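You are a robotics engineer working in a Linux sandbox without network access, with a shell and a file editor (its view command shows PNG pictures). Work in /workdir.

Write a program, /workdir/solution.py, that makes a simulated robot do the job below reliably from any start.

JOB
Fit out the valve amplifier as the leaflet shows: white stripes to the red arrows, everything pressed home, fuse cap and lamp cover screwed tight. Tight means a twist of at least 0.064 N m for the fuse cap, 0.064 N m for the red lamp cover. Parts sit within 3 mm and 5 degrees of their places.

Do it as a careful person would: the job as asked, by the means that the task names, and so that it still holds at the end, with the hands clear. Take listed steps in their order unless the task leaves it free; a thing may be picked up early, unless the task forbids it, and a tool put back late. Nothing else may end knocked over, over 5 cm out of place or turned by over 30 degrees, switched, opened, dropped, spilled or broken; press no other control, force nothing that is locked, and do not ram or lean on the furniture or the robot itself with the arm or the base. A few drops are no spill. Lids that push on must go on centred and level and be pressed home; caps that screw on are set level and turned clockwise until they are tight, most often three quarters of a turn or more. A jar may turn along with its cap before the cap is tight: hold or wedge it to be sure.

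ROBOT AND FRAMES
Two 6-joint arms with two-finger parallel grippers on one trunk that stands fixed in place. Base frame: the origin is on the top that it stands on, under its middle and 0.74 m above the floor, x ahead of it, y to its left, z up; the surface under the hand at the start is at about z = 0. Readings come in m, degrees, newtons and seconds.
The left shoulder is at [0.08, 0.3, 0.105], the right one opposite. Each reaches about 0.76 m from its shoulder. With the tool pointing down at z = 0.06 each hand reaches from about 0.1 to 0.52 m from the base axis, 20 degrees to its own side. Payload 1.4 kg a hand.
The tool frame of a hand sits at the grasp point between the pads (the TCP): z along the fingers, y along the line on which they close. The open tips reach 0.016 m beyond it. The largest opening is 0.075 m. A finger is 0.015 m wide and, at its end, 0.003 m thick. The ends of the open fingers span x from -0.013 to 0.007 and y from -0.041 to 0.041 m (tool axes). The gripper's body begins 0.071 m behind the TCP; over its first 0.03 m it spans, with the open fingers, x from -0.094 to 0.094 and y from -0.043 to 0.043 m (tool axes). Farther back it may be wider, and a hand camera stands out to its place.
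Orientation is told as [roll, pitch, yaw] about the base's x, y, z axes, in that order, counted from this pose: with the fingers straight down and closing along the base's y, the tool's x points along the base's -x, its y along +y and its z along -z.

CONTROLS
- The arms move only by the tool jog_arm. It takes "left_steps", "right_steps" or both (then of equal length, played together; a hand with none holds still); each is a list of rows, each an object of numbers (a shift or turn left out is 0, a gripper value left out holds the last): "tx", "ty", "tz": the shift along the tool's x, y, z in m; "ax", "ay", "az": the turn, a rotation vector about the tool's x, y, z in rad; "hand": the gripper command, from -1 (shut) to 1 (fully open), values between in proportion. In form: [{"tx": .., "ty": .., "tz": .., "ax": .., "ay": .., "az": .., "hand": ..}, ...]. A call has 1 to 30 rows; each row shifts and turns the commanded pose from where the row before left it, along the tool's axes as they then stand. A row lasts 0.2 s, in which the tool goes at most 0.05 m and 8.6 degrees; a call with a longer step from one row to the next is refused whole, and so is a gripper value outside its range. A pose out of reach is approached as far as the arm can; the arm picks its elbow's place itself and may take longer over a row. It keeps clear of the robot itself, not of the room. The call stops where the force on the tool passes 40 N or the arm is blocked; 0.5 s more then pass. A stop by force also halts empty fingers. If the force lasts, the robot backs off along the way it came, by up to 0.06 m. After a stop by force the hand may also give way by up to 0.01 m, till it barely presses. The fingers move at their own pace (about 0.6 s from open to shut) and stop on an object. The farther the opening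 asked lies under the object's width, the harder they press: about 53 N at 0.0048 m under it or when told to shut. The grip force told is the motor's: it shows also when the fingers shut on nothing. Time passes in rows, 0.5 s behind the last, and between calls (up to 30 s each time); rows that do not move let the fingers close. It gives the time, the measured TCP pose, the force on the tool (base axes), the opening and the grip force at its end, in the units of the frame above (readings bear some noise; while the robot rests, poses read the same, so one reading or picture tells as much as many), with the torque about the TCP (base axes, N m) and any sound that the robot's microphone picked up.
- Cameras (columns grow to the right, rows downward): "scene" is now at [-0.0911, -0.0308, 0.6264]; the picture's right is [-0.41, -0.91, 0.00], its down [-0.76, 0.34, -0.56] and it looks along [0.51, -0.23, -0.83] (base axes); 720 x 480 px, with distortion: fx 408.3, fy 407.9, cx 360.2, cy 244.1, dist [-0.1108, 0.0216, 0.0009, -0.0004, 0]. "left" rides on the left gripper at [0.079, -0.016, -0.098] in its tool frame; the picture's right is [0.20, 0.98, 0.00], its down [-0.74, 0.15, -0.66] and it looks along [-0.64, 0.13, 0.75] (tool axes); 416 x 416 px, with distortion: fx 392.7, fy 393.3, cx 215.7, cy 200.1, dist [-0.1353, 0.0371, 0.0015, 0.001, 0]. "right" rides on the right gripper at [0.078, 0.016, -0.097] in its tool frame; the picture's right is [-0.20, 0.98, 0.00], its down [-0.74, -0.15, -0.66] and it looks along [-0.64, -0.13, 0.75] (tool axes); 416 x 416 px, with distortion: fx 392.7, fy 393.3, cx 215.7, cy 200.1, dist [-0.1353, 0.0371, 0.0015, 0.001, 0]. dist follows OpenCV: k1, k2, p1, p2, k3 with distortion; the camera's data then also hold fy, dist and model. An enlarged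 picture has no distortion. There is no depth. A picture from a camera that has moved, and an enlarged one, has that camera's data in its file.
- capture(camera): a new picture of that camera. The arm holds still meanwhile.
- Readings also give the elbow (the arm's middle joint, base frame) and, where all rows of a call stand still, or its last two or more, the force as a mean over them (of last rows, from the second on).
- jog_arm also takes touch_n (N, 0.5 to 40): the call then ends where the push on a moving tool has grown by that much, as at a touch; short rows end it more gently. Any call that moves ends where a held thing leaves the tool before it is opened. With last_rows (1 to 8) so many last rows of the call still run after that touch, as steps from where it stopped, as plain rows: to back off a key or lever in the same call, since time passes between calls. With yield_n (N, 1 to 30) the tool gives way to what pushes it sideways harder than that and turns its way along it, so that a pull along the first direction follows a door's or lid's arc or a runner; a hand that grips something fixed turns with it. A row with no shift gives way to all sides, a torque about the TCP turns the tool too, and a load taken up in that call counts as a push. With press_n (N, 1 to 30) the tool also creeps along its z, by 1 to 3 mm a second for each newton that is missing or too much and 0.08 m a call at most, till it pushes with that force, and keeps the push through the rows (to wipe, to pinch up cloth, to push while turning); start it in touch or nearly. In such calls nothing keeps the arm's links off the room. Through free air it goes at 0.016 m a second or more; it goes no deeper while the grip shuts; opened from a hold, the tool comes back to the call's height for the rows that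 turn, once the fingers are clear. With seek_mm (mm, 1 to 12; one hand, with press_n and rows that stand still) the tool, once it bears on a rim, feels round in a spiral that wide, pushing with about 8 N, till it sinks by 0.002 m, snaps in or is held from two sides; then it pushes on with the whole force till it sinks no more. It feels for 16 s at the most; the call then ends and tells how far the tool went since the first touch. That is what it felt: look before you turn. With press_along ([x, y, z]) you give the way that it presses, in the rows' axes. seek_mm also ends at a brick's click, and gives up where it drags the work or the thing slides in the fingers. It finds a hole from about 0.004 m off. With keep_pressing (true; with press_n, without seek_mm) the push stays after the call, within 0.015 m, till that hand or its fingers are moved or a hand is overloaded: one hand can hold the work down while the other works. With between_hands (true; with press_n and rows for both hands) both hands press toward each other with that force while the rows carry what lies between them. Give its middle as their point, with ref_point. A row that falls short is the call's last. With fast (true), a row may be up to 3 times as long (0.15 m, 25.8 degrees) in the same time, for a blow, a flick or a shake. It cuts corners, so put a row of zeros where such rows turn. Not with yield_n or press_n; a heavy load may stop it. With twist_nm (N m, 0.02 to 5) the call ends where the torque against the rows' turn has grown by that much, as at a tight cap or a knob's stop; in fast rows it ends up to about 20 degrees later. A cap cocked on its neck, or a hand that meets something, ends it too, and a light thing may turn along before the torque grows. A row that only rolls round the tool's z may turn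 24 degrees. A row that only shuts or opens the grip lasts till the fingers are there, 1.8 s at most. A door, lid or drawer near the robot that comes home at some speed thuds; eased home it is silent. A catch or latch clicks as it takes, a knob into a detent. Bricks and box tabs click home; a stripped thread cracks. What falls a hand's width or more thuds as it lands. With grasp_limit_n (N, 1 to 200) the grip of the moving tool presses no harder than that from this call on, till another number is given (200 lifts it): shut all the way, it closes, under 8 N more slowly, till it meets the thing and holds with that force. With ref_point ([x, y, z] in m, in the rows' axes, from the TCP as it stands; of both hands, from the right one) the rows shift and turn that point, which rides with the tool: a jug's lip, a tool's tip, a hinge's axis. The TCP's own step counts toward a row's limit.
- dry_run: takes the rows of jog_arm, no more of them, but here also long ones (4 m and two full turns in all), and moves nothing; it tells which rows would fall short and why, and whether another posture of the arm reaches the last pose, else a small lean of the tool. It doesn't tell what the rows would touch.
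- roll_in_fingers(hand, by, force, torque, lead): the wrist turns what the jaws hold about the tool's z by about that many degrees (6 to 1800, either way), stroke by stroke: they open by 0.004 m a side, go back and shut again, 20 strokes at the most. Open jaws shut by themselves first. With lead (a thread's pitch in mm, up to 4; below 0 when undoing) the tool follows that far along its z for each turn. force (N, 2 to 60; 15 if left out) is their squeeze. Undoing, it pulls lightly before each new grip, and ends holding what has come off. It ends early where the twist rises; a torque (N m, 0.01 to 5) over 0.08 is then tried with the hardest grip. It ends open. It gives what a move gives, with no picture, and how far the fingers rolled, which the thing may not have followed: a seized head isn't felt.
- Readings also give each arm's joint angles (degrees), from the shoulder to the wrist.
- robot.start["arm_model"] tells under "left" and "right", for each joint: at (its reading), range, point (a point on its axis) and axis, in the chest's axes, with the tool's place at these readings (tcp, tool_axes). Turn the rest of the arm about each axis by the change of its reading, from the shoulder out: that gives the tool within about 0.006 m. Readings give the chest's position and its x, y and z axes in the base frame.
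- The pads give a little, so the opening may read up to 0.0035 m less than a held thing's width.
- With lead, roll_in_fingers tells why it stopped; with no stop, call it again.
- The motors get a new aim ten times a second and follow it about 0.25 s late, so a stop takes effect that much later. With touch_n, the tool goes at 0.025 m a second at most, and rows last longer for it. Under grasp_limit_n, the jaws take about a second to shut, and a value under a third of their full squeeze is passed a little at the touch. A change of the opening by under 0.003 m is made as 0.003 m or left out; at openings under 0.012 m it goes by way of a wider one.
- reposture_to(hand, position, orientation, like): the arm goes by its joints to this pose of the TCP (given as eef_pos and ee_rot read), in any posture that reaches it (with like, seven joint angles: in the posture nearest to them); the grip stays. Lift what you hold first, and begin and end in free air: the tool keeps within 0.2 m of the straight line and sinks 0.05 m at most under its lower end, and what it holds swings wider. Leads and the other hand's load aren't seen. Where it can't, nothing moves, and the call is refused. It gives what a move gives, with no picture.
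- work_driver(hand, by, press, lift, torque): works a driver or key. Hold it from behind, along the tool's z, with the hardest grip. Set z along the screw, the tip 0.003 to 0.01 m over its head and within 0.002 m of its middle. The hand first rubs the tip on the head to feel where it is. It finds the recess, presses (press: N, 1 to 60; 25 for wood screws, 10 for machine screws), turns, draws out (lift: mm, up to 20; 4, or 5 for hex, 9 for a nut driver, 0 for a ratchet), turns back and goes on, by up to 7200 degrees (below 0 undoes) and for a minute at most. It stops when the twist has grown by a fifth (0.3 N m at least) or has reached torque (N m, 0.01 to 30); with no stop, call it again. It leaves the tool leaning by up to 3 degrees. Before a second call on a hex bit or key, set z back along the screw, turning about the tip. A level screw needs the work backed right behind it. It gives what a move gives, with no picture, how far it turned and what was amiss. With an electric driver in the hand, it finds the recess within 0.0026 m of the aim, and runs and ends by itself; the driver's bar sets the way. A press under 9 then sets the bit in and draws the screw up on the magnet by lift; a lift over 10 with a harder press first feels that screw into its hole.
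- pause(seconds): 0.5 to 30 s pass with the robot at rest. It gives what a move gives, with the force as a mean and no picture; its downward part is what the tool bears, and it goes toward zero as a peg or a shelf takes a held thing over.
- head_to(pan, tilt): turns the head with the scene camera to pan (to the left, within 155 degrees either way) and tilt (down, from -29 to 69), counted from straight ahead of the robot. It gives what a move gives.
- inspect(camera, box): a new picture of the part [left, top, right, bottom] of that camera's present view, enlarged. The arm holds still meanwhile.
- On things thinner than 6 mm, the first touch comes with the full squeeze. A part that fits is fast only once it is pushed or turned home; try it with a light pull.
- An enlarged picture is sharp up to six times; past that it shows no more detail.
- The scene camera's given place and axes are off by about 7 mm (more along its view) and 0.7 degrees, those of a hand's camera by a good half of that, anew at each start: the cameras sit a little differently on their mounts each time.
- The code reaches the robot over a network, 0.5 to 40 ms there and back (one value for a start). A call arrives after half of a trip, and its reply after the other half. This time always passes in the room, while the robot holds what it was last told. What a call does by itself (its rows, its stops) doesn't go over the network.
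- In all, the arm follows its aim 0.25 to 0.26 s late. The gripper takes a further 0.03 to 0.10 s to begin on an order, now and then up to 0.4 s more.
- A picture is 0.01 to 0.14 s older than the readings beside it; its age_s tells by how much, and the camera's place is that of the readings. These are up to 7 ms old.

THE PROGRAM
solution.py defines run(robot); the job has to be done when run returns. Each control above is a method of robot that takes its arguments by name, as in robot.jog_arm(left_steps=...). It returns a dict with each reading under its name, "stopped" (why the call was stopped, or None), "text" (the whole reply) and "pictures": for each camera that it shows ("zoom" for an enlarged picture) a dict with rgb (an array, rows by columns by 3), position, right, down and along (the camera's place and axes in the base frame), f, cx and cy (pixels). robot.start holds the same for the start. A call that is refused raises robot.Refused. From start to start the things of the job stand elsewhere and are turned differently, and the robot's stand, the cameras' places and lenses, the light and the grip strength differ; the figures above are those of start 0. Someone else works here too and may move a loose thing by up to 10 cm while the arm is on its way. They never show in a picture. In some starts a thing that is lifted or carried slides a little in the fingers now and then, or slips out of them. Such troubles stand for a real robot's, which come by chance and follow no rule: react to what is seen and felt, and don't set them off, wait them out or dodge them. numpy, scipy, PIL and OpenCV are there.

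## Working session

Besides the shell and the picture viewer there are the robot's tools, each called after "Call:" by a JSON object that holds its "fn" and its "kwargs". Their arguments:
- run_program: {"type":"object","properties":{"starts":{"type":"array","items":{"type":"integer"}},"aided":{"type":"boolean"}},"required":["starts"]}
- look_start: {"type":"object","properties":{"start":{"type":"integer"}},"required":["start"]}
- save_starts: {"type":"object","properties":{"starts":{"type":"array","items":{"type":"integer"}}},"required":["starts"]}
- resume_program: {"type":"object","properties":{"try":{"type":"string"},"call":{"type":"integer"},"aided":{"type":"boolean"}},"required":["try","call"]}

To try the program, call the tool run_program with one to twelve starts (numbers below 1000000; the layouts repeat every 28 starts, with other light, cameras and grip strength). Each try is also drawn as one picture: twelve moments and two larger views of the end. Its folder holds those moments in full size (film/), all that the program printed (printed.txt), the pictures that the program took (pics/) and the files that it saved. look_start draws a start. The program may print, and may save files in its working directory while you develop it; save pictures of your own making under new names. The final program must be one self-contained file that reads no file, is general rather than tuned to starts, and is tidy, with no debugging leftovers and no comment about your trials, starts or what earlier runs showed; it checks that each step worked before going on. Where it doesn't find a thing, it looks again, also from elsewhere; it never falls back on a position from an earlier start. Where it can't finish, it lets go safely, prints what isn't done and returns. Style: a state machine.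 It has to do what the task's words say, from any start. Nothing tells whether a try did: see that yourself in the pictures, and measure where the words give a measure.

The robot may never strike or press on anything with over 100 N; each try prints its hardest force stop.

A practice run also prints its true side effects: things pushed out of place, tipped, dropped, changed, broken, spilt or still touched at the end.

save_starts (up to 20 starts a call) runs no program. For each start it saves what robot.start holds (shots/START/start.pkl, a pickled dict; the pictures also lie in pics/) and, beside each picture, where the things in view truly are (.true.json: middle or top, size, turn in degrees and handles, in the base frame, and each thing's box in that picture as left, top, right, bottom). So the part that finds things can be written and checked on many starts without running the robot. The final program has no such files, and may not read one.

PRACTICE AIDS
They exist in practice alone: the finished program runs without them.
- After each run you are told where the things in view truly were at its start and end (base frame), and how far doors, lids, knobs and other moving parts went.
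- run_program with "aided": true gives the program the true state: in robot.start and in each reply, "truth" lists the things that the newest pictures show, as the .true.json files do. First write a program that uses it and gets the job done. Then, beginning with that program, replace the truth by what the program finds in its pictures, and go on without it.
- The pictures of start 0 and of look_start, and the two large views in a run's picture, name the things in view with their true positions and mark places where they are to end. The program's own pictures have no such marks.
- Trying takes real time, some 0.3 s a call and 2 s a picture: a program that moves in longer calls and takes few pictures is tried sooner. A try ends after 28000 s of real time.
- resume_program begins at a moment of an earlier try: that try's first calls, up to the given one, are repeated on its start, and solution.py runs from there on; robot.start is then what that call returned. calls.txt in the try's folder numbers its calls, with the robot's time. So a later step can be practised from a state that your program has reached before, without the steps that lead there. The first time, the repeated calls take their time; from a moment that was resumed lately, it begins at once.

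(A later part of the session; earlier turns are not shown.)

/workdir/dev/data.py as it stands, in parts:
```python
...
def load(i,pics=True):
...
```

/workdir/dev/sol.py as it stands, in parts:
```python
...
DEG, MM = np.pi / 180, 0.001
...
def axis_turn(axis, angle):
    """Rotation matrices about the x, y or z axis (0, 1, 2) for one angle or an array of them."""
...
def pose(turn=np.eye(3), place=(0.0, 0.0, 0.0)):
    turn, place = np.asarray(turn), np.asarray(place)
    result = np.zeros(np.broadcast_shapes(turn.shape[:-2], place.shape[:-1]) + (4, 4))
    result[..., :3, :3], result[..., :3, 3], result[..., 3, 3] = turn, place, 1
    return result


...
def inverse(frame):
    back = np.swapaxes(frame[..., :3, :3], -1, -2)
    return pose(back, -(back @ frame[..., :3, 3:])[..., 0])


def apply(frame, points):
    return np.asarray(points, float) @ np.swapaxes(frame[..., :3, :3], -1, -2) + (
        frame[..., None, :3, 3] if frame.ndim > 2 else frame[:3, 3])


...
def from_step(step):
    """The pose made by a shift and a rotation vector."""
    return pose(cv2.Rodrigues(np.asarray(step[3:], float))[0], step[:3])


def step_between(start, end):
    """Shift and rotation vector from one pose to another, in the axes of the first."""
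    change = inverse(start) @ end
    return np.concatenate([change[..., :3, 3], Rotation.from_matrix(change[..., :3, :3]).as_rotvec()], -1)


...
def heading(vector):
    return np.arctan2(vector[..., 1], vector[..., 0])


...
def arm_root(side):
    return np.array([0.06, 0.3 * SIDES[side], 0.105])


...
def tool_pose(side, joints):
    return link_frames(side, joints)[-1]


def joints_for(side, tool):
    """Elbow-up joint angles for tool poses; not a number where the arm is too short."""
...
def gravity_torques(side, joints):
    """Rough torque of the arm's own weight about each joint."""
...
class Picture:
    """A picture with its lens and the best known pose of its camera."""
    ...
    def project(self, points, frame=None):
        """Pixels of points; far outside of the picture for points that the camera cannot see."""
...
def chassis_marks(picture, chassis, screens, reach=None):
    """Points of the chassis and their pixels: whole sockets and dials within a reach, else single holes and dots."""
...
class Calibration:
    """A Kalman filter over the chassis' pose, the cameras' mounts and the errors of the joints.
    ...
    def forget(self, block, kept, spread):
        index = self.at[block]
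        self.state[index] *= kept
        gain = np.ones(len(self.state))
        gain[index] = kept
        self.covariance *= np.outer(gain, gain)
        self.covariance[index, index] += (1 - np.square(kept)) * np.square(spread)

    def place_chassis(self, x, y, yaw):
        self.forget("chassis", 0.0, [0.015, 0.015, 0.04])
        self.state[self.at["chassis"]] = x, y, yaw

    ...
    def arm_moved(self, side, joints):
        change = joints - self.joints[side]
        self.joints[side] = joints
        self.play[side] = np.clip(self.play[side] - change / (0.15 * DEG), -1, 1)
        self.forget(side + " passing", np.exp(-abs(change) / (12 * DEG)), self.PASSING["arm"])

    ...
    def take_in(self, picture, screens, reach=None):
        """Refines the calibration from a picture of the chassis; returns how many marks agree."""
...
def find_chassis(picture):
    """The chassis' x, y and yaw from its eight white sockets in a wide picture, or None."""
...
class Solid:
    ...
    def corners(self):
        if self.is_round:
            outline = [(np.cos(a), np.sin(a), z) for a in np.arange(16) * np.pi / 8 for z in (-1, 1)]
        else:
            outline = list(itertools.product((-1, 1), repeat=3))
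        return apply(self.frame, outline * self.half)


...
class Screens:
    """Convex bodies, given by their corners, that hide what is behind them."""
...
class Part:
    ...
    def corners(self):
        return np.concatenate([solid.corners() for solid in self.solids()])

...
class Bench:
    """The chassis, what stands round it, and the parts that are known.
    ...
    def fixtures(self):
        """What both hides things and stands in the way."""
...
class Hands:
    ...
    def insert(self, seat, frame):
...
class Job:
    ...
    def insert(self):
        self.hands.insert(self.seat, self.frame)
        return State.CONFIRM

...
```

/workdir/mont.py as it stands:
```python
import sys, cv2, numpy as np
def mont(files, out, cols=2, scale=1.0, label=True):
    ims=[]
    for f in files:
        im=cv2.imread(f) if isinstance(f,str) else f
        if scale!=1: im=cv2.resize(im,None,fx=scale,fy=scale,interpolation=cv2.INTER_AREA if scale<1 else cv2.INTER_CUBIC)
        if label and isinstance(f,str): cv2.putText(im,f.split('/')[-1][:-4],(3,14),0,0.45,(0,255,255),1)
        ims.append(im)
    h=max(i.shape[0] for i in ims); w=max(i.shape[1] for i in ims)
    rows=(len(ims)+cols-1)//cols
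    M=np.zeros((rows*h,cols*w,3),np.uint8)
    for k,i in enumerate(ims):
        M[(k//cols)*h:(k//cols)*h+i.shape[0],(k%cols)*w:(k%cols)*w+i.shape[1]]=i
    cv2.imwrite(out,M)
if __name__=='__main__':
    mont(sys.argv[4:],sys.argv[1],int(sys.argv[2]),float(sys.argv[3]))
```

```bash
cd /workdir; ls runs/040_start37/film; cat runs/040_start37/printed.txt | tail -30; grep -n "CHASSIS" runs/040_start*/log.txt; python3 - <<'EOF'
import glob,json
print(glob.glob('/workdir/shots/9/*')[:5])
for f in glob.glob('/workdir/shots/9/pics/*scene*.true.json'):
    d=json.load(open(f)); 
    for t in (d if isinstance(d,list) else d.get('things',d)):
        if 'chassis' in str(t): print(t)
EOF
```

```text
00_0s.png
01_94s.png
02_239s.png
03_581s.png
04_881s.png
05_1343s.png
06_1749s.png
07_2170s.png
08_2584s.png
09_2881s.png
10_2899s.png
11_2988s.png
approach: there is no hold on the blue capacitor
carry: the left arm has stopped: stopped in row 1 (left hand): the held thing left the tool; the commanded pose is now the measured one
insert: the valve shield has loosened what is under it
insert: the valve shield has loosened what is under it
insert: the valve shield has loosened what is under it
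insert: the valve shield has loosened what is under it
insert: the valve shield has loosened what is under it
insert: the valve shield has loosened what is under it
grasp: the fingers did not close on the white fuse
set_down: a pose is out of the right arm's reach
recover: a pose is out of the right arm's reach
insert: the cream knob does not go in
insert: the cream knob does not go in
insert: the cream knob does not go in
approach: the cream knob does not show from above the hold
approach: no cream knob shows where it was expected
approach: no cream knob shows where it was expected
approach: no cream knob shows where it was expected
approach: no cream knob shows where it was expected
approach: the cream knob does not show from above the hold
approach: no cream knob shows where it was expected
approach: no cream knob shows where it was expected
Not done: step 8, a cream knob.
['/workdir/shots/9/start.pkl', '/workdir/shots/9/pics']
```

```bash
cd /workdir; ls shots/9/pics; python3 - <<'EOF'
import glob,json
for f in glob.glob('/workdir/shots/9/pics/*.true.json')[:3]:
    d=json.load(open(f)); print(f, str(d)[:100]); 
    s=json.dumps(d); i=s.find('amplifier chassis'); print(s[i-20:i+250])
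EOF
python3 - <<'EOF'
import sys; sys.path.insert(0,'/workdir/dev')
from rec import *
for n in (5,100,122,153,249,275,291):
    d=pickle.load(open('/workdir/runs/040_start37/m/%03d.pkl'%n,'rb')); c=d['chassis']; print(n,d['kind'],d['tag'],d['pic']['camera'],c[:2,3]*1000,heading(c[:3,0])/DEG,d['truth'])
EOF
```

```text
000_left.json
000_left.png
000_left.true.json
000_right.json
000_right.png
000_right.true.json
000_scene.json
000_scene.png
000_scene.true.json
/workdir/shots/9/pics/000_scene.true.json {'time_s': 0.0, 'things': [{'name': 'pilot bulb', 'centre': [0.204, -0.451, 0.013], 'size': [0.009, 

/workdir/shots/9/pics/000_right.true.json {'time_s': 0.0, 'things': [{'name': 'pilot bulb', 'centre': [0.204, -0.451, 0.013], 'size': [0.009, 

/workdir/shots/9/pics/000_left.true.json {'time_s': 0.0, 'things': [{'name': 'pilot bulb', 'centre': [0.204, -0.451, 0.013], 'size': [0.009, 

5 tall valve hand left [ 343.7 -182.3] -1.3298184248808271 None
100 short valve hand left [ 343.7 -182.3] -1.3298184248808271 None
122 valve shield hand right [ 343.7 -182.3] -1.3298184248808271 None
153 valve shield hand right [ 343.7 -182.3] -1.3298184248808271 None
249 cream knob hand right [ 343.7 -182.3] -1.3298184248808271 None
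275 cream knob hand right [ 343.7 -182.3] -1.3298184248808271 None
291 cream knob hand right [ 343.7 -182.3] -1.3298184248808271 None
```

View /workdir/runs/040_start37/film.png

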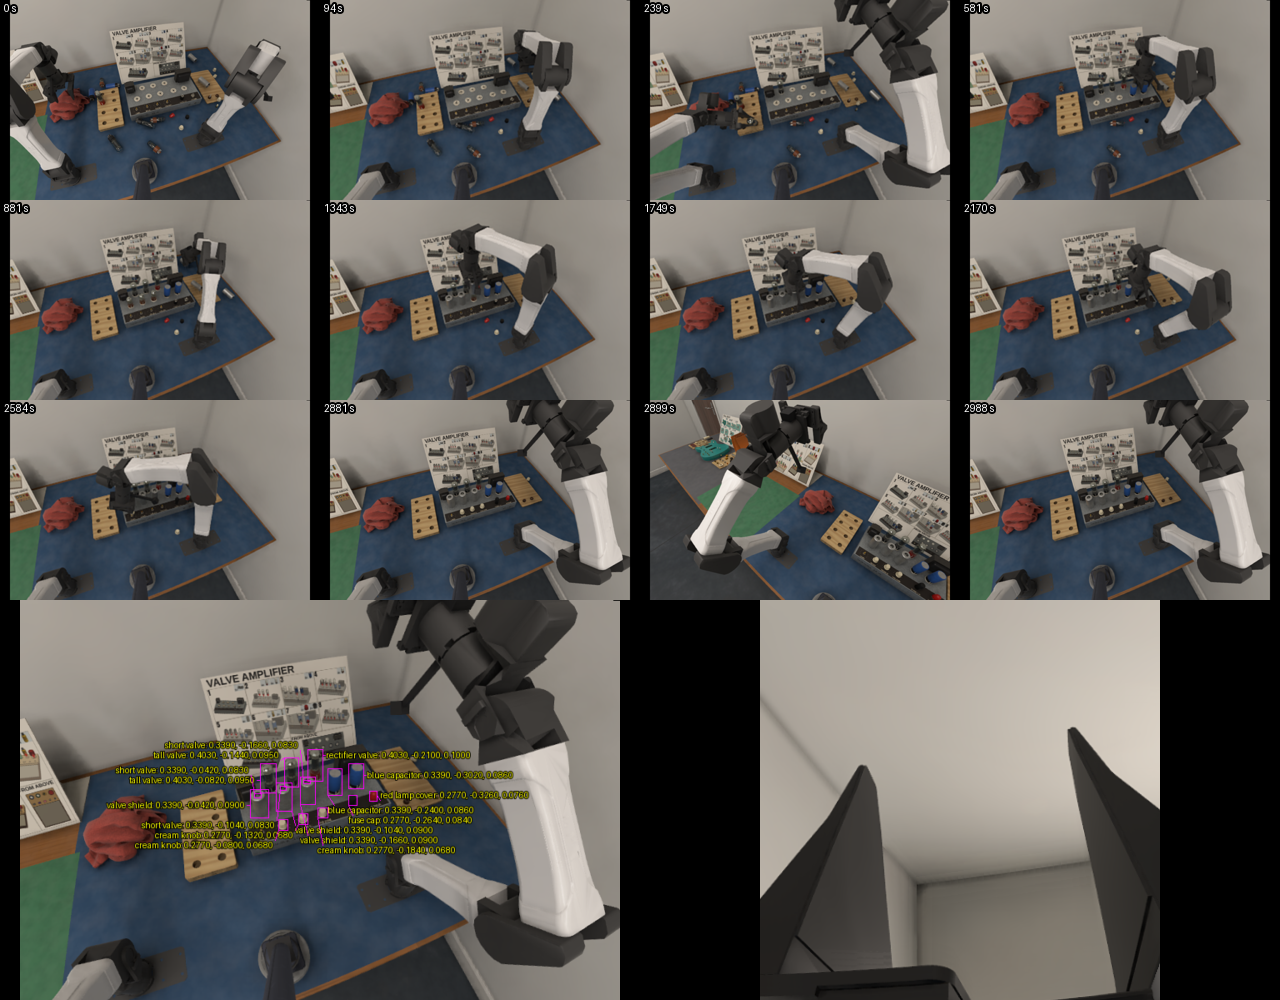

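```bash
cd /workdir; python3 - <<'EOF'
import sys; sys.path.insert(0,'/workdir/dev')
from rec import *
L=pickle.load(open('/workdir/dev/layouts.pkl','rb')) if glob.glob('/workdir/dev/layouts.pkl') else pickle.load(open(glob.glob('/workdir/**/layouts.pkl',recursive=True)[0],'rb'))
print(type(L), list(L)[:30] if isinstance(L,dict) else len(L))
x=L[9]; print(type(x), list(x) if isinstance(x,dict) else len(x))
for k in sorted(L):
    x=L[k]
    if isinstance(x,dict) and 'chassis' in x: c=x['chassis']; print(k,np.round(c[:2,3]*1000,1),round(heading(c[:3,0])/DEG,1),end=' | ')
print()
for r in sorted(glob.glob('/workdir/runs/040_start*')):
    d=pickle.load(open(r+'/m/005.pkl','rb')); c=d['chassis']; print(r[-2:],int(r[-2:])%28,np.round(c[:2,3]*1000,1),round(heading(c[:3,0])/DEG,2))
EOF
```

```text
<class 'dict'> [0, 1, 2, 3, 4, 5, 6, 7, 8, 9, 10, 11, 12, 13, 14, 15, 16, 17, 18, 19, 20, 21, 22, 23, 24, 25, 26, 27]
<class 'dict'> ['chassis', 'rack', 'tray', 'leaflet', 'parts']
0 [ 340.5 -278. ] 0.0 | 1 [ 340.5 -278. ] 0.0 | 2 [340.5  72. ] 0.0 | 3 [ 340.5 -278. ] 0.0 | 4 [340.5 -78. ] 0.0 | 5 [ 290.5 -128. ] 0.0 | 6 [ 340.5 -278. ] 0.0 | 7 [ 340.5 -278. ] 0.0 | 8 [340.5  22. ] 0.0 | 9 [ 340.5 -178. ] 0.0 | 10 [ 340.5 -178. ] 0.0 | 11 [ 340.5 -178. ] 0.0 | 12 [340.5 -78. ] 0.0 | 13 [ 340.5 -178. ] 0.0 | 14 [ 340.5 -178. ] 0.0 | 15 [ 340.5 -178. ] 0.0 | 16 [ 340.5 -278. ] 0.0 | 17 [ 340.5 -178. ] 0.0 | 18 [ 340.5 -278. ] 0.0 | 19 [340.5  22. ] 0.0 | 20 [ 340.5 -178. ] 0.0 | 21 [ 340.5 -178. ] 0.0 | 22 [ 340.5 -278. ] 0.0 | 23 [340.5 -78. ] 0.0 | 24 [340.5 -78. ] 0.0 | 25 [ 340.5 -178. ] 0.0 | 26 [ 340.5 -178. ] 0.0 | 27 [ 340.5 -278. ] 0.0 | 
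31 3 [ 329.7 -286. ] -1.63
33 5 [ 291.1 -123.5] 0.85
37 9 [ 343.7 -182.3] -1.33
39 11 [ 334.  -191.3] -1.73
40 12 [331.8 -78. ] 0.29
43 15 [ 337.3 -174.6] 0.9
46 18 [ 332.9 -279.2] -0.55
50 22 [ 347.7 -270.5] 1.48
```

```bash
cd /workdir; cat dev/data.py | head -60; ls shots | tr '\n' ' '; cat > /tmp/w/t11.py <<'EOF'
import sys; sys.path.insert(0,'/workdir/dev')
from rec import *
import os
L=pickle.load(open('/workdir/dev/layouts.pkl','rb')) if glob.glob('/workdir/dev/layouts.pkl') else pickle.load(open(glob.glob('/workdir/**/layouts.pkl',recursive=True)[0],'rb'))
for n in sorted(map(int,os.listdir('/workdir/shots'))):
    st=pickle.load(open('/workdir/shots/%d/start.pkl'%n,'rb')); C=Calibration(st); p=Picture('scene',st['pictures']['scene']); pl=find_chassis(p)
    if pl is None: print(n,'none'); continue
    C.place_chassis(*pl); k=C.take_in(p,Screens([]),.025); c=C.chassis; t=L[n%28]['chassis']
    print(n,k,np.round((c-t)[:2,3]*1000,1),round(heading(c[:3,0])/DEG,2),'coarse',np.round((np.array(pl[:2])-t[:2,3])*1000),round(pl[2]/DEG,1))
EOF
python3 /tmp/w/t11.py
```

```text
import sys,glob,pickle,time,warnings; sys.path.insert(0,'/workdir/dev'); sys.path.insert(0,'/workdir'); warnings.simplefilter('ignore')
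from sol import *
from mont import mont
np.set_printoptions(precision=1,suppress=True,linewidth=200)
def thaw(d):
    p=Picture.__new__(Picture); p.__dict__.update(d); p.rgb=cv2.imdecode(d['rgb'],1); return p
def load(i,pics=True):
    f=[f for n in (14,15,16,17) for f in glob.glob(f'/workdir/runs/0{n}_start{i}/rec.pkl')][-1]
    D=pickle.load(open(f,'rb')); T={}
    for r in D['rec']:
        if pics: r['p']=thaw(r['pic'])
        for t in r['truth']:
            if 'centre' in t and not any(u['name']==t['name'] and np.linalg.norm(np.subtract(u['centre'],t['centre']))<.01 for u in T.values()): T[len(T)]=t
    D['truth']=list(T.values()); D['chassis']=D['rec'][-1]['chassis']; D['start']=pickle.load(open(f'/workdir/shots/{i}/start.pkl','rb'))
    return D
def true_chassis(D):
    t=[t for t in D['truth'] if t['name']=='amplifier chassis']
    if t: return flat_pose(*t[0]['centre'][:2],(t[0]['yaw']+90)*DEG)@pose(place=(-.0045,.002,0))
    return flat_pose(.3405,-.278,0)
def truths(D):
    G=D['chassis']@inverse(true_chassis(D)); out=[]
    for t in D['truth']:
        t=dict(t); t['c']=apply(G,t['centre']); t['y']=t.get('yaw',0)*DEG+heading(G[:3,0]); out.append(t)
    return out
def draw(im,p,pts,col=(0,255,0),closed=True,k=1):
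    px=p.project(pts)
    if px.min()>-3000: cv2.polylines(im,[np.round((px*k+(k-1)/2)*16).astype(np.int32)],closed,col,1,cv2.LINE_AA,4)
def bgr(p,k=1): return cv2.resize(p.rgb[...,::-1].copy(),None,fx=k,fy=k,interpolation=cv2.INTER_CUBIC)
def bodies_for(r,bench,cam,fx=True):
    b=[s.corners() for s in bench.fixtures()] if fx else [s.corners() for s in bench.fixtures()[:10]]
    for S in SIDES:
        if S!=cam: b+=[s.corners() for s in arm_solids(S,r['joints'][S])]
        b+=finger_corners(tool_pose(S,r['joints'][S]),r['width'][S])
    return b
def recalibrate(D,tiles=True):
    C=Calibration(D['start']); c=D['chassis']; C.place_chassis(c[0,3],c[1,3],heading(c[:3,0])); C.forget('chassis',1.0,0); i=C.at['chassis']; C.covariance[i,i]=np.square([.002,.002,.003])
    R=[r for r in D['rec'] if r['p'].camera=='scene']
    if tiles:
        for r in R:
            if r['tag']=='wide': C.head_moved()
            elif r['tag']=='tile': r['n']=C.take_in(r['p'],Screens([]),.025)
    C.head_moved()
    for r in R: C.locate(r['p'])
    D['chassis']=C.chassis; return C
def scene_setup(i,tiles=True):
    D=load(i); R=[r for r in D['rec'][1:] if r['p'].camera=='scene']; recalibrate(D,tiles); B=Bench(D['chassis']); S=[]; g=np.ones(3)
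    for r in R:
        sc=Screens(bodies_for(r,B,'scene',False)); h=white_balance(r['p'],B.chassis,sc); g=g if h is None else h; r['g']=h; S.append(Sight(r['p'],g,sc))
    B.rack=fit_outline(S,B.rack,board_outline(RACK_HALF,RACK_TOP),'wood'); B.tray=fit_outline(S,B.tray,board_outline(TRAY_HALF,TRAY_TOP),'wood'); B.leaflet=fit_outline(S,B.leaflet,leaflet_outline,'pale')
    for s,r in zip(S,R): s.screens=Screens(bodies_for(r,B,'scene'))
    return D,B,[s for s,r in zip(S,R) if r['tag']=='tile'],[s for s,r in zip(S,R) if r['tag']=='wide']
0 1 10 11 12 13 14 15 16 17 18 19 2 20 21 22 23 24 25 26 27 3 4 5 6 7 8 9 0 67 [ 2.5 -1.3] 0.01 coarse [5. 6.] 0.0
1 18 [14.6 -5.3] 0.47 coarse [16. -3.] 0.0
2 20 [-0.4 10.6] 0.15 coarse [-4. 16.] 0.0
3 32 [2.6 5.4] 0.44 coarse [ 5. 12.] 0.0
4 55 [-2.9  5. ] 0.61 coarse [-7. 10.] 0.0
5 58 [-0.6  6.6] 1.29 coarse [-5.  6.] 1.5
6 52 [ 1.5 -4.5] 0.53 coarse [8. 0.] 0.0
7 43 [-3.5 -2.6] 0.21 coarse [-10.   3.] 0.0
8 42 [6.9 0.3] 0.42 coarse [11.  3.] 0.0
9 53 [4.5 3.8] 0.6 coarse [8. 8.] 0.0
10 24 [4.7 6.5] -0.06 coarse [11. 11.] 0.0
11 66 [-3.  -5.8] 0.2 coarse [-4.  2.] 0.0
12 75 [-2.5  4.9] 0.51 coarse [5. 7.] 0.0
13 54 [0.1 1.2] 0.09 coarse [5. 5.] 0.0
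14 23 [-2.2  7.7] 1.11 coarse [-1.  8.] 1.5
15 41 [ 12.2 -10.2] -0.04 coarse [ 23. -10.] 0.0
16 27 [-7.3  1. ] -0.6 coarse [-4.  0.] 0.0
17 20 [-4.2 -8.2] 0.03 coarse [ 2. -7.] 0.0
18 26 [-9.6  6.4] -0.14 coarse [-11.  15.] -1.5
19 5 [-0.9  1.8] -0.2 coarse [-1.  3.] 0.0
20 40 [ 2.9 -7.3] 0.2 coarse [-7. -1.] 0.0
21 49 [-4.8  1.8] 0.52 coarse [-4.  5.] 0.0
22 44 [ 0.3 -6.6] 0.16 coarse [ 8. -3.] 0.0
23 27 [-6.2 -5. ] -0.31 coarse [-10.  -5.] 0.0
24 43 [-0.9 -0.2] 0.79 coarse [2. 1.] 0.0
25 25 [-2.4 -8.3] 0.06 coarse [  2. -10.] 0.0
26 41 [-6.7  1.6] -0.48 coarse [ 2. -1.] 0.0
27 31 [-6.1 -0.2] -0.2 coarse [-4.  9.] -1.5
```

```bash
cd /workdir; head -c 1200 runs/040_start37/calls.txt; echo; sed -n 60,64p runs/040_start37/calls.txt | cut -c1-300; ls runs/040_start37/pics | sort -n | sed -n '1,24p;990,1000p' | tr '\n' ' '; cat runs/040_start37/pics/984_right.json; cat src/10_geometry.py | sed -n 20,203p
```

```text
1 3.0 s jog_arm
2 5.6 s jog_arm
3 6.6 s head_to
4 6.6 s capture
5 6.6 s inspect
6 9.5 s jog_arm
7 9.6 s capture
8 11.4 s jog_arm
9 11.4 s capture
10 15.6 s jog_arm
11 15.6 s capture
12 18.3 s jog_arm
13 18.3 s capture
14 19.9 s jog_arm
15 19.9 s capture
16 22.8 s jog_arm
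17 22.8 s capture
18 25.4 s jog_arm
19 25.4 s capture
20 27.4 s jog_arm
21 27.4 s capture
22 29.0 s jog_arm
23 29.1 s capture
24 35.1 s jog_arm
25 35.1 s capture
26 36.6 s jog_arm
27 36.6 s capture
28 39.7 s jog_arm
29 39.7 s capture
30 40.8 s head_to
31 40.8 s capture
32 40.9 s inspect
33 42.4 s head_to
34 42.4 s capture
35 42.4 s inspect
36 42.5 s inspect
37 42.5 s inspect
38 43.8 s head_to
39 43.8 s capture
40 43.9 s inspect
41 44.0 s inspect
42 44.1 s inspect
43 46.1 s head_to
44 46.1 s capture
45 46.1 s inspect
46 46.2 s inspect
47 46.2 s inspect
48 47.7 s head_to
49 47.7 s capture
50 47.7 s inspect
51 47.8 s inspect
52 47.9 s inspect
53 49.3 s head_to
54 49.3 s capture
55 49.3 s inspect
56 49.4 s inspect
57 49.6 s inspect
58 82.1 s jog_arm
59 82.2 s capture
60 85.9 s jog_arm
61 85.9 s capture
62 88.4 s jog_arm
63 88.5 s capture
64 91.0 s jog_arm
65 91.0 s capture
66 94.0 s jog_arm
67 94.0 s capture
68 98.0 s 
60 85.9 s jog_arm
61 85.9 s capture
62 88.4 s jog_arm
63 88.5 s capture
64 91.0 s jog_arm
000_left.json 000_left.png 000_right.json 000_right.png 000_scene.json 000_scene.png 005_scene.json 005_scene.png 006_zoom.json 006_zoom.png 008_left.json 008_left.png 010_left.json 010_left.png 013_left.json 013_left.png 015_left.json 015_left.png 017_left.json 017_left.png 020_left.json 020_left.png 022_right.json 022_right.png 2307_right.png 2310_scene.json 2310_scene.png 2311_zoom.json 2311_zoom.png 2313_right.json 2313_right.png 2315_right.json 2315_right.png 2317_right.json 2317_right.png {"position": [0.3135, -0.2722, 0.245], "right": [-0.9656, 0.2465, 0.0818], "down": [0.2034, 0.5222, 0.8282], "along": [0.1614, 0.8164, -0.5544], "f": 392.7, "cx": 215.7, "cy": 200.1, "fy": 393.3, "dist": [-0.1353, 0.0371, 0.0015, 0.001, 0], "model": "radial", "age_s": 0.05}UP = np.array([0.0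, 0.0, 1.0])
TOOL_DOWN = np.diag([-1.0, 1.0, -1.0])
SIDES = {"left": 1, "right": -1}
JOINT_LOW = np.array([-148, -88, 2, -88, 2, -118]) * DEG
JOINT_HIGH = np.array([173, 118, 175, 88, 178, 118]) * DEG
SHOULDER_OFFSET, UPPER_ARM, FOREARM, WRIST_DROP = 0.02, 0.264, (0.245, 0.0, 0.06), 0.074
WRIST_TO_TCP = np.array([-0.044, 0.0, -0.1663])


class Trouble(Exception):
    """A step has not worked."""


class Astray(Trouble):
    """An arm has not kept to its way."""


class Mistaken(Trouble):
    """A part is not where or as it was thought to be."""


class Stuck(Trouble):
    """A part has held against a pull and been let go."""


def axis_turn(axis, angle):
    """Rotation matrices about the x, y or z axis (0, 1, 2) for one angle or an array of them."""
    angle = np.asarray(angle, float)
    i, j = (axis + 1) % 3, (axis + 2) % 3
    turn = np.zeros(angle.shape + (3, 3))
    turn[..., axis, axis] = 1
    turn[..., i, i] = turn[..., j, j] = np.cos(angle)
    turn[..., j, i] = np.sin(angle)
    turn[..., i, j] = -turn[..., j, i]
    return turn


def pose(turn=np.eye(3), place=(0.0, 0.0, 0.0)):
    turn, place = np.asarray(turn), np.asarray(place)
    result = np.zeros(np.broadcast_shapes(turn.shape[:-2], place.shape[:-1]) + (4, 4))
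    result[..., :3, :3], result[..., :3, 3], result[..., 3, 3] = turn, place, 1
    return result


def spun(angle):
    return pose(axis_turn(2, angle))


def flat_pose(x, y, yaw, z=0.0):
    return pose(axis_turn(2, yaw), (x, y, z))


def inverse(frame):
    back = np.swapaxes(frame[..., :3, :3], -1, -2)
    return pose(back, -(back @ frame[..., :3, 3:])[..., 0])


def apply(frame, points):
    return np.asarray(points, float) @ np.swapaxes(frame[..., :3, :3], -1, -2) + (
        frame[..., None, :3, 3] if frame.ndim > 2 else frame[:3, 3])


def shifted(frame, shift):
    return pose(frame[..., :3, :3], frame[..., :3, 3] + shift)


def from_step(step):
    """The pose made by a shift and a rotation vector."""
    return pose(cv2.Rodrigues(np.asarray(step[3:], float))[0], step[:3])


def step_between(start, end):
    """Shift and rotation vector from one pose to another, in the axes of the first."""
    change = inverse(start) @ end
    return np.concatenate([change[..., :3, 3], Rotation.from_matrix(change[..., :3, :3]).as_rotvec()], -1)


def unit(vector):
    return vector / np.maximum(np.linalg.norm(vector, axis=-1, keepdims=True), 1e-12)


def wrap(angle):
    return (angle + np.pi) % (2 * np.pi) - np.pi


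def heading(vector):
    return np.arctan2(vector[..., 1], vector[..., 0])


def along_axis(axis, place, hint=UP):
    """A pose whose z is the axis and whose x lies toward the hint."""
    z = unit(np.asarray(axis, float))
    if abs(z @ unit(np.asarray(hint, float))) > 0.99:
        hint = np.eye(3)[np.argmin(abs(z))]
    x = unit(hint - z * (z @ hint))
    return pose(np.column_stack([x, np.cross(z, x), z]), place)


def circle(count):
    """Level unit vectors, evenly spread."""
    angles = np.arange(count) * 2 * np.pi / count
    return np.column_stack([np.cos(angles), np.sin(angles), 0 * angles])


def other_side(side):
    return "left" if side == "right" else "right"


def arm_root(side):
    return np.array([0.06, 0.3 * SIDES[side], 0.105])


def link_frames(side, joints):
    """Frames of the upper arm, forearm, wrist, wrist's end and tool."""
    sign, q = SIDES[side], np.moveaxis(np.asarray(joints), -1, 0)
    turn = axis_turn(2, -sign * q[0])
    place = arm_root(side) + turn[..., 0] * SHOULDER_OFFSET
    frames = []
    for bend, link in ((q[1], (0, 0, UPPER_ARM)), (q[2] - np.pi / 2, FOREARM), (q[3] - np.pi / 2, (0, 0, -WRIST_DROP))):
        turn = turn @ axis_turn(1, bend)
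        frames.append(pose(turn, place))
        place = place + turn @ np.array(link)
    turn = turn @ axis_turn(0, sign * (q[4] - np.pi / 2))
    frames.append(pose(turn, place))
    turn = turn @ axis_turn(2, sign * q[5])
    return frames + [pose(turn @ TOOL_DOWN, place + turn @ WRIST_TO_TCP)]


def tool_pose(side, joints):
    return link_frames(side, joints)[-1]


def joints_for(side, tool):
    """Elbow-up joint angles for tool poses; not a number where the arm is too short."""
    sign, turn = SIDES[side], tool[..., :3, :3] @ TOOL_DOWN
    wrist = tool[..., :3, 3] - turn @ WRIST_TO_TCP - arm_root(side)
    swing = heading(wrist)
    rest = axis_turn(2, -swing) @ turn
    pitch = np.arctan2(rest[..., 0, 2], rest[..., 2, 2])
    out = np.hypot(wrist[..., 0], wrist[..., 1]) - SHOULDER_OFFSET + WRIST_DROP * np.sin(pitch)
    up = wrist[..., 2] + WRIST_DROP * np.cos(pitch)
    fore = np.linalg.norm(FOREARM)
    cosine = (out ** 2 + up ** 2 - UPPER_ARM ** 2 - fore ** 2) / (2 * UPPER_ARM * fore)
    bend = np.arccos(np.where(abs(cosine) <= 1, cosine, np.nan))
    shoulder = np.arctan2(out, up) - np.arctan2(fore * np.sin(bend), UPPER_ARM + fore * cosine)
    elbow = bend + np.arctan2(FOREARM[2], FOREARM[0])
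    return np.stack([-sign * swing, shoulder, elbow, pitch + np.pi - shoulder - elbow,
                     np.pi / 2 - sign * np.arcsin(np.clip(rest[..., 1, 2], -1, 1)),
                     sign * np.arctan2(rest[..., 1, 0], rest[..., 1, 1])], -1)


def wrist_room(joints):
    """How far the wrist is from coming over the first joint's axis, where the arm loses its way."""
    q = np.moveaxis(np.asarray(joints), -1, 0)
    return (SHOULDER_OFFSET + UPPER_ARM * np.sin(q[1]) + FOREARM[0] * np.sin(q[1] + q[2]) - FOREARM[2] * np.cos(q[1] + q[2])
            + WRIST_DROP * np.sin(q[1] + q[2] + q[3]) - 0.04)


def joint_margin(joints):
    """How far a posture is from the joints' ends and from the stretched or sideways-locked arm."""
    low = np.maximum(JOINT_LOW, np.array([-148, -88, 30, -88, 12, -118]) * DEG)
    high = np.minimum(JOINT_HIGH, np.array([173, 118, 175, 88, 168, 118]) * DEG)
    return np.nan_to_num(np.minimum(joints - low, high - joints).min(-1), nan=-1.0)


def gravity_torques(side, joints):
    """Rough torque of the arm's own weight about each joint."""
    upper, fore, wrist, end, tool = link_frames(side, joints)
    places = [frame[:3, 3] for frame in (upper, fore, wrist, end)]
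    masses = [(1.3, (places[0] + places[1]) / 2), (1.0, (places[1] + places[2]) / 2),
              (0.8, (places[2] + places[3]) / 2), (0.75, places[3] + 0.07 * tool[:3, 2])]
    axes = [upper[:3, 1]] * 3 + [end[:3, 0] * SIDES[side]]
    torques = np.zeros(6)
    for k, (place, axis) in enumerate(zip(places, axes)):
        lever = sum(mass * (centre - place) for mass, centre in masses[k:])
        torques[k + 1] = 9.81 * (lever[0] * axis[1] - lever[1] * axis[0])
    return torques


def slopes(function, point, size=1e-5):
    """Value and Jacobian of a function, by differences."""
    value = function(point)
    return value, np.stack([(function(point + size * e) - value) / size for e in np.eye(len(point))], -1)
```

```bash
cd /tmp/w; cat > c1.py <<'EOF'
import sys; sys.path.insert(0,'/workdir/dev')
from rec import *
import os,json
L=pickle.load(open('/workdir/dev/layouts.pkl','rb'))
for n in map(int,sys.argv[1:]):
    r='/workdir/runs/040_start%d/'%n; t0=time.time()
    fs=sorted(glob.glob(r+'pics/*.json'),key=lambda f:int(os.path.basename(f).split('_')[0]))
    def ld(f):
        d=json.load(open(f)); d['rgb']=cv2.imread(f[:-4]+'png')[...,::-1].copy(); return d
    st=pickle.load(open('/workdir/shots/0/start.pkl','rb')); C=Calibration(st)
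    truth=L[n%28]['chassis']; C.place_chassis(truth[0,3],truth[1,3],0); out=[]; B=Bench(truth); S=Screens([s.corners() for s in B.fixtures()])
    for f in fs:
        i,cam=os.path.basename(f)[:-5].split('_')
        if cam=='zoom' and int(i)<8: cam='scene'
        elif cam not in SIDES or int(i)==0: continue
        p=Picture(cam,ld(f))
        if cam!='scene': q=joints_for(cam,p.told@inverse(C.nominal_mount[cam])); C.arm_moved(cam,q); C.forget(cam+' passing',.8,3*C.PASSING['arm'])
        else: q=None
        k=C.take_in(p,S,.025 if int(i)<35 else .012)
        if k:
            pts,px=chassis_marks(p,C.chassis,S); ok=np.linalg.norm(p.project(apply(C.chassis,pts))-px,axis=1)<1.5
            p.rgb=None; out.append(dict(i=int(i),cam=cam,q=q,p=p,pts=pts[ok],px=px[ok]))
    pickle.dump((truth,out,C.nominal_mount),open('marks%d.pkl'%n,'wb')); print(n,len(fs),{s:sum(o['cam']==s for o in out) for s in SIDES},'%.0f s'%(time.time()-t0),flush=True)
EOF
export OMP_NUM_THREADS=1 OPENBLAS_NUM_THREADS=1; (python3 c1.py 31 33 37 39 > o1.txt 2>&1 & python3 c1.py 40 43 46 50 > o2.txt 2>&1; wait); cat o1.txt o2.txt
```

```text
31 519 {'left': 13, 'right': 58} 18 s
33 327 {'left': 29, 'right': 45} 16 s
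37 500 {'left': 13, 'right': 75} 21 s
39 456 {'left': 15, 'right': 52} 17 s
40 318 {'left': 30, 'right': 24} 14 s
43 315 {'left': 8, 'right': 40} 12 s
46 213 {'left': 6, 'right': 37} 10 s
50 384 {'left': 9, 'right': 67} 18 s
```

```bash
cd /tmp/w; cat > c2.py <<'EOF'
import sys; sys.path.insert(0,'/workdir/dev')
from rec import *
from scipy.optimize import least_squares
np.set_printoptions(precision=2,suppress=True,linewidth=220)
RUNS=(31,33,37,39,40,43,46,50)
def prep(n):
    truth,out,mounts=pickle.load(open('marks%d.pkl'%n,'rb')); obs=[]
    for o in out:
        if o['cam']=='scene' or len(o['pts'])<8: continue
        p=o['p']; P=apply(truth,o['pts']); f0=p.frame
        r=least_squares(lambda s:np.r_[(p.project(P,f0@from_step(s))-o['px']).ravel()/.4,s/np.array([.02]*3+[.1]*3)],np.zeros(6),x_scale=[1e-3]*3+[3e-3]*3)
        F=f0@from_step(r.x); J=r.jac[:-6]; R=np.linalg.qr(J)[1]
        obs.append(dict(i=o['i'],cam=o['cam'],q=o['q'],F=F,R=R,mid=P.mean(0),n=len(P),tq=gravity_torques(o['cam'],o['q']),mount=mounts[o['cam']],rms=np.sqrt(np.mean(r.fun[:-6]**2))*.4))
    return truth,obs
if __name__=='__main__':
    D={n:prep(n) for n in RUNS}; pickle.dump(D,open('obs.pkl','wb'))
    for n in RUNS:
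        for s in SIDES:
            O=[o for o in D[n][1] if o['cam']==s]
            e=np.array([step_between(tool_pose(s,o['q'])@o['mount'],o['F']) for o in O])
            print(n,s,len(O),'rms px %.2f'%np.mean([o['rms'] for o in O]),'mean',e[:,:3].mean(0)*1000,e[:,3:].mean(0)/DEG,'sd',e[:,:3].std(0)*1000,e[:,3:].std(0)/DEG)
EOF
python3 c2.py
```

```text
31 left 13 rms px 0.11 mean [-5.5  -3.5   7.93] [-0.64  1.04 -0.92] sd [3.74 7.49 3.17] [1.28 1.06 0.54]
31 right 50 rms px 0.10 mean [-5.1  -2.62  3.09] [ 0.66 -0.48 -1.53] sd [3.24 4.66 3.94] [1.79 1.61 1.28]
33 left 25 rms px 0.10 mean [4.75 1.47 1.59] [ 0.67 -0.13  1.78] sd [2.67 1.45 4.1 ] [1.42 0.89 1.1 ]
33 right 42 rms px 0.10 mean [ 4.96 -5.42  2.62] [-0.15 -1.04  2.15] sd [2.06 2.22 1.7 ] [0.66 0.46 0.34]
37 left 13 rms px 0.12 mean [-0.39  4.44 -0.37] [0.15 0.13 2.67] sd [ 8.01 12.04  4.38] [2.72 2.02 1.42]
37 right 66 rms px 0.10 mean [-6.35  0.05  0.32] [ 0.62  2.08 -3.06] sd [2.04 3.06 1.38] [0.86 0.39 0.37]
39 left 15 rms px 0.11 mean [-8.84 -4.55  0.41] [-0.19  2.93 -3.49] sd [3.65 3.8  1.96] [0.31 0.38 0.19]
39 right 45 rms px 0.10 mean [-3.96 -2.96  7.81] [ 0.96 -0.62 -2.97] sd [3.83 5.32 7.12] [3.51 1.88 2.  ]
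40 left 28 rms px 0.11 mean [ 6.69 -8.2  -1.5 ] [2.16 1.45 0.77] sd [5.01 4.25 5.42] [1.67 2.09 1.49]
40 right 21 rms px 0.11 mean [-6.04 -0.08  2.58] [ 0.95  1.91 -1.27] sd [3.51 4.8  3.73] [1.2  1.39 1.35]
43 left 8 rms px 0.12 mean [ 6.68 -1.65  9.98] [ 1.04 -1.55  3.17] sd [6.69 7.49 6.34] [2.23 3.85 2.01]
43 right 33 rms px 0.11 mean [0.82 1.99 2.73] [ 0.25  0.1  -0.85] sd [1.27 2.15 1.47] [0.92 0.38 0.41]
46 left 6 rms px 0.13 mean [ 9.59 -4.8  12.24] [-2.31 -0.22  3.74] sd [5.09 4.83 4.87] [1.95 0.76 1.19]
46 right 29 rms px 0.10 mean [-0.38 -3.68 -3.75] [ 0.22  0.04 -1.18] sd [3.11 3.18 2.79] [1.45 1.22 1.07]
50 left 9 rms px 0.12 mean [ 0.14  0.44 11.76] [-1.16  0.81  0.85] sd [6.53 3.44 4.36] [1.57 2.31 1.32]
50 right 53 rms px 0.11 mean [ 1.33 -4.61 -7.31] [-1.26  1.12 -0.63] sd [3.19 4.43 2.54] [0.89 0.99 0.97]
```

```bash
cd /tmp/w; cat > c3.py <<'EOF'
from c2 import *
D=pickle.load(open('obs.pkl','rb'))
PASS=np.array([0.14, 0.06, 0.06, 0.12, 0.14, 0.1])*DEG
def fk(side,q,g):
    """g: 6 joints x 6 geometry errors (shift, turn) before each joint"""
    sign=SIDES[side]; E=lambda k:from_step(g[k])
    R=lambda a,t:pose(axis_turn(a,t)); T=lambda v:pose(place=v)
    F=T(arm_root(side))@E(0)@R(2,-sign*q[:,0])@T((SHOULDER_OFFSET,0,0))@E(1)@R(1,q[:,1])@T((0,0,UPPER_ARM))@E(2)@R(1,q[:,2]-np.pi/2)@T(FOREARM)@E(3)@R(1,q[:,3]-np.pi/2)@T((0,0,-WRIST_DROP))@E(4)@R(0,sign*(q[:,4]-np.pi/2))@E(5)@R(2,sign*q[:,5])@T(WRIST_TO_TCP)@pose(TOOL_DOWN)
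    return F
def model(side,O,x):
    q=np.array([o['q'] for o in O]); tq=np.array([o['tq'] for o in O])
    mount,zero,flex,sag,gain=x[:6],x[6:12],x[12:18],x[18:24],x[24:30]; g=x[30:66].reshape(6,6); s1,c1=x[66:72],x[72:78]
    return fk(side,q+zero+flex*tq+sag*np.tanh(tq/.1)+gain*(q-[0,0,1.5,0,1.5,0])+s1*np.sin(q)+c1*np.cos(q),g)@O[0]['mount']@from_step(mount)
def prior(gain=0,shift=0,turn=0,base=0,harm=0,zero=1):
    mean=np.zeros(78); sd=np.full(78,1e-9)
    sd[:6]=Calibration.MOUNT_SPREAD; sd[6:12]=np.array([0.7, 0.7, 0.7, 1.5, 1.5, 2.5])*DEG*zero
    mean[12:18]=np.array([0, 0.03, 0.03, 0.3, 0.3, 0])*DEG; sd[12:18]+=np.array([0, 0.05, 0.05, 0.3, 0.3, 0])*DEG
    mean[18:24]=np.array([0, 0, 0, 0.11, 0.15, 0])*DEG; sd[18:24]+=np.array([0, 0, 0, 0.1, 0.1, 0])*DEG
    sd[24:30]+=gain; sd[30:66]+=np.tile([shift]*3+[turn]*3,6); sd[30:36]+=np.array([1,1,1,2,2,0])*base; sd[66:]+=harm
    return mean,sd
def linear(side,O,x0):
    F=model(side,O,x0); e=step_between(F,np.array([o['F'] for o in O]))
    J=np.stack([step_between(F,model(side,O,x0+1e-6*u))/1e-6 for u in np.eye(len(x0))],-1)
    return F,e,J
def noise(o,Jq): return np.linalg.inv(o['R'].T@o['R']+1e-3*np.eye(6))*2+Jq@np.diag(PASS**2)@Jq.T
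def fit(side,O,mean,sd):
    x=mean.copy()
    for _ in range(2):
        F,e,J=linear(side,O,x); W=np.array([np.linalg.inv(np.linalg.cholesky(noise(o,j[:,6:12]))) for o,j in zip(O,J)])
        A=(W@J).reshape(-1,len(x))*sd; b=(W@(e+J@(x-mean))[...,None]).ravel(); H=A.T@A+np.eye(len(x)); z=np.linalg.solve(H,A.T@b); x=mean+z*sd
    return x,np.sum((A@z-b)**2),z@z,np.linalg.slogdet(H)[1],len(b)
if __name__=='__main__':
  for name,k in [('now',{}),('zero x2',dict(zero=2)),('gain',dict(gain=.01)),('shift',dict(shift=.001)),('turn',dict(turn=.2*DEG)),('base',dict(base=.005)),('harm',dict(harm=.4*DEG))]:
    tot=np.zeros(4); X=[]
    for n in RUNS:
        for s in SIDES:
            O=[o for o in D[n][1] if o['cam']==s]; r=fit(s,O,*prior(**k)); tot+=r[1:]; X.append(r[0])
            if name=='now': print(n,s,len(O),'chi/n %.2f prior %.1f'%(r[1]/r[4],r[2]),'mount',r[0][:3]*1000,r[0][3:6]/DEG,'zero',r[0][6:12]/DEG,'flex',r[0][13:17]/DEG,'sag',r[0][21:23]/DEG)
    print(name,'chi %.0f prior %.0f logdet %.0f n %d'%tuple(tot),'evidence %.0f'%tot[:3].sum(),flush=True)
EOF
python3 c3.py
```

```text
31 left 13 chi/n 1.37 prior 7.7 mount [-2.72 -0.39  7.07] [0.16 0.03 0.06] zero [ 1.02 -0.27  0.06 -1.    1.77  2.61] flex [-0.    0.03  0.28  0.23] sag [0.11 0.13]
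31 right 50 chi/n 8.58 prior 92.8 mount [-3.08 -7.83  9.41] [0.44 0.13 0.19] zero [ 0.22  2.13 -3.95  4.38  0.72 -0.93] flex [-0.2   0.13  0.29  0.5 ] sag [ 0.2 -0.1]
33 left 25 chi/n 1.19 prior 14.2 mount [ 0.63  1.38 -0.18] [-0.11  0.36  0.34] zero [-0.27  1.51 -0.86  1.13  0.78 -2.06] flex [-0.05  0.03  0.63  0.12] sag [0.14 0.16]
33 right 42 chi/n 1.05 prior 15.0 mount [-0.08 -2.42  0.83] [-0.12  0.29  0.31] zero [-0.23 -0.9   1.16 -1.06 -0.81  2.13] flex [ 0.11 -0.02  0.14 -0.12] sag [0.1  0.06]
37 left 13 chi/n 7.63 prior 65.0 mount [ 0.26  1.81 -1.92] [ 0.02 -0.52 -0.48] zero [ 2.41 -2.04  0.87 -2.75  3.35  0.42] flex [ 0.16  0.01 -0.28 -0.55] sag [ 0.18 -0.18]
37 right 66 chi/n 0.96 prior 6.4 mount [-0.4  -0.33 -1.04] [0.45 0.15 0.07] zero [ 0.8   0.21 -0.28 -0.02  0.93 -2.86] flex [ 0.04 -0.    0.27  0.19] sag [0.11 0.07]
39 left 15 chi/n 2.00 prior 16.3 mount [ 1.47 -0.99 -3.15] [-0.05 -0.11 -0.27] zero [ 0.03 -1.16  1.36 -1.02 -0.02  4.61] flex [0.12 0.03 0.02 0.1 ] sag [0.07 0.11]
39 right 45 chi/n 7.29 prior 103.7 mount [ 0.71 -7.21  9.1 ] [0.16 0.27 0.17] zero [ 0.79  3.25 -3.9   3.53  4.23 -1.2 ] flex [-0.19  0.14  0.16  0.33] sag [0.31 0.12]
40 left 28 chi/n 3.49 prior 48.9 mount [ 1.51 -9.48  0.34] [0.59 0.41 0.31] zero [-1.03  1.38 -1.97  3.46  0.73  0.01] flex [-0.03  0.06  1.09 -0.05] sag [-0.08  0.23]
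40 right 21 chi/n 2.21 prior 18.9 mount [ 0.51 -0.29  4.53] [ 0.34 -0.12 -0.2 ] zero [-1.24  0.87 -0.92  2.16 -1.17 -3.1 ] flex [-0.03  0.   -0.31  0.06] sag [0.1  0.17]
43 left 8 chi/n 3.69 prior 43.5 mount [-1.32  0.58  3.41] [0.33 0.2  0.33] zero [-1.36  1.64 -1.49  3.01 -0.1  -4.04] flex [0.02 0.04 1.64 0.11] sag [0.12 0.1 ]
43 right 33 chi/n 0.60 prior 6.8 mount [1.36 1.05 4.  ] [0.03 0.29 0.2 ] zero [ 0.51  0.26 -0.55  0.46  1.21 -0.18] flex [-0.02  0.02  0.39  0.53] sag [0.12 0.03]
46 left 6 chi/n 1.62 prior 31.5 mount [ 1.24 -0.32  1.36] [0.06 0.4  0.38] zero [ 0.67  1.84 -2.04  1.82  3.   -3.3 ] flex [-0.01  0.02  0.93  0.21] sag [0.12 0.16]
46 right 29 chi/n 3.66 prior 69.7 mount [ 2.1  -8.66  1.46] [-0.43  0.17  0.03] zero [ 0.13  1.72 -2.83  3.38  0.68 -0.64] flex [-0.14  0.07  0.05  0.98] sag [ 0.26 -0.19]
50 left 9 chi/n 1.98 prior 15.9 mount [0.33 0.96 2.89] [0.02 0.31 0.29] zero [-0.48  1.62 -1.08  2.09  1.11 -1.5 ] flex [-0.01  0.02  0.61  0.62] sag [0.1  0.21]
50 right 53 chi/n 2.70 prior 60.4 mount [  2.99   3.1  -12.06] [-0.46 -0.12 -0.23] zero [ 0.79 -1.92  2.57 -2.99  0.39 -0.44] flex [ 0.21 -0.05  0.35 -0.6 ] sag [-0.05  0.09]
now chi 9067 prior 617 logdet 1191 n 2736 evidence 10875
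zero x2 chi 9023 prior 405 logdet 1322 n 2736 evidence 10749
gain chi 7761 prior 575 logdet 1476 n 2736 evidence 9813
shift chi 1417 prior 832 logdet 1430 n 2736 evidence 3679
turn chi 6257 prior 974 logdet 1391 n 2736 evidence 8622
base chi 881 prior 190 logdet 1490 n 2736 evidence 2562
harm chi 7247 prior 676 logdet 1500 n 2736 evidence 9423
```

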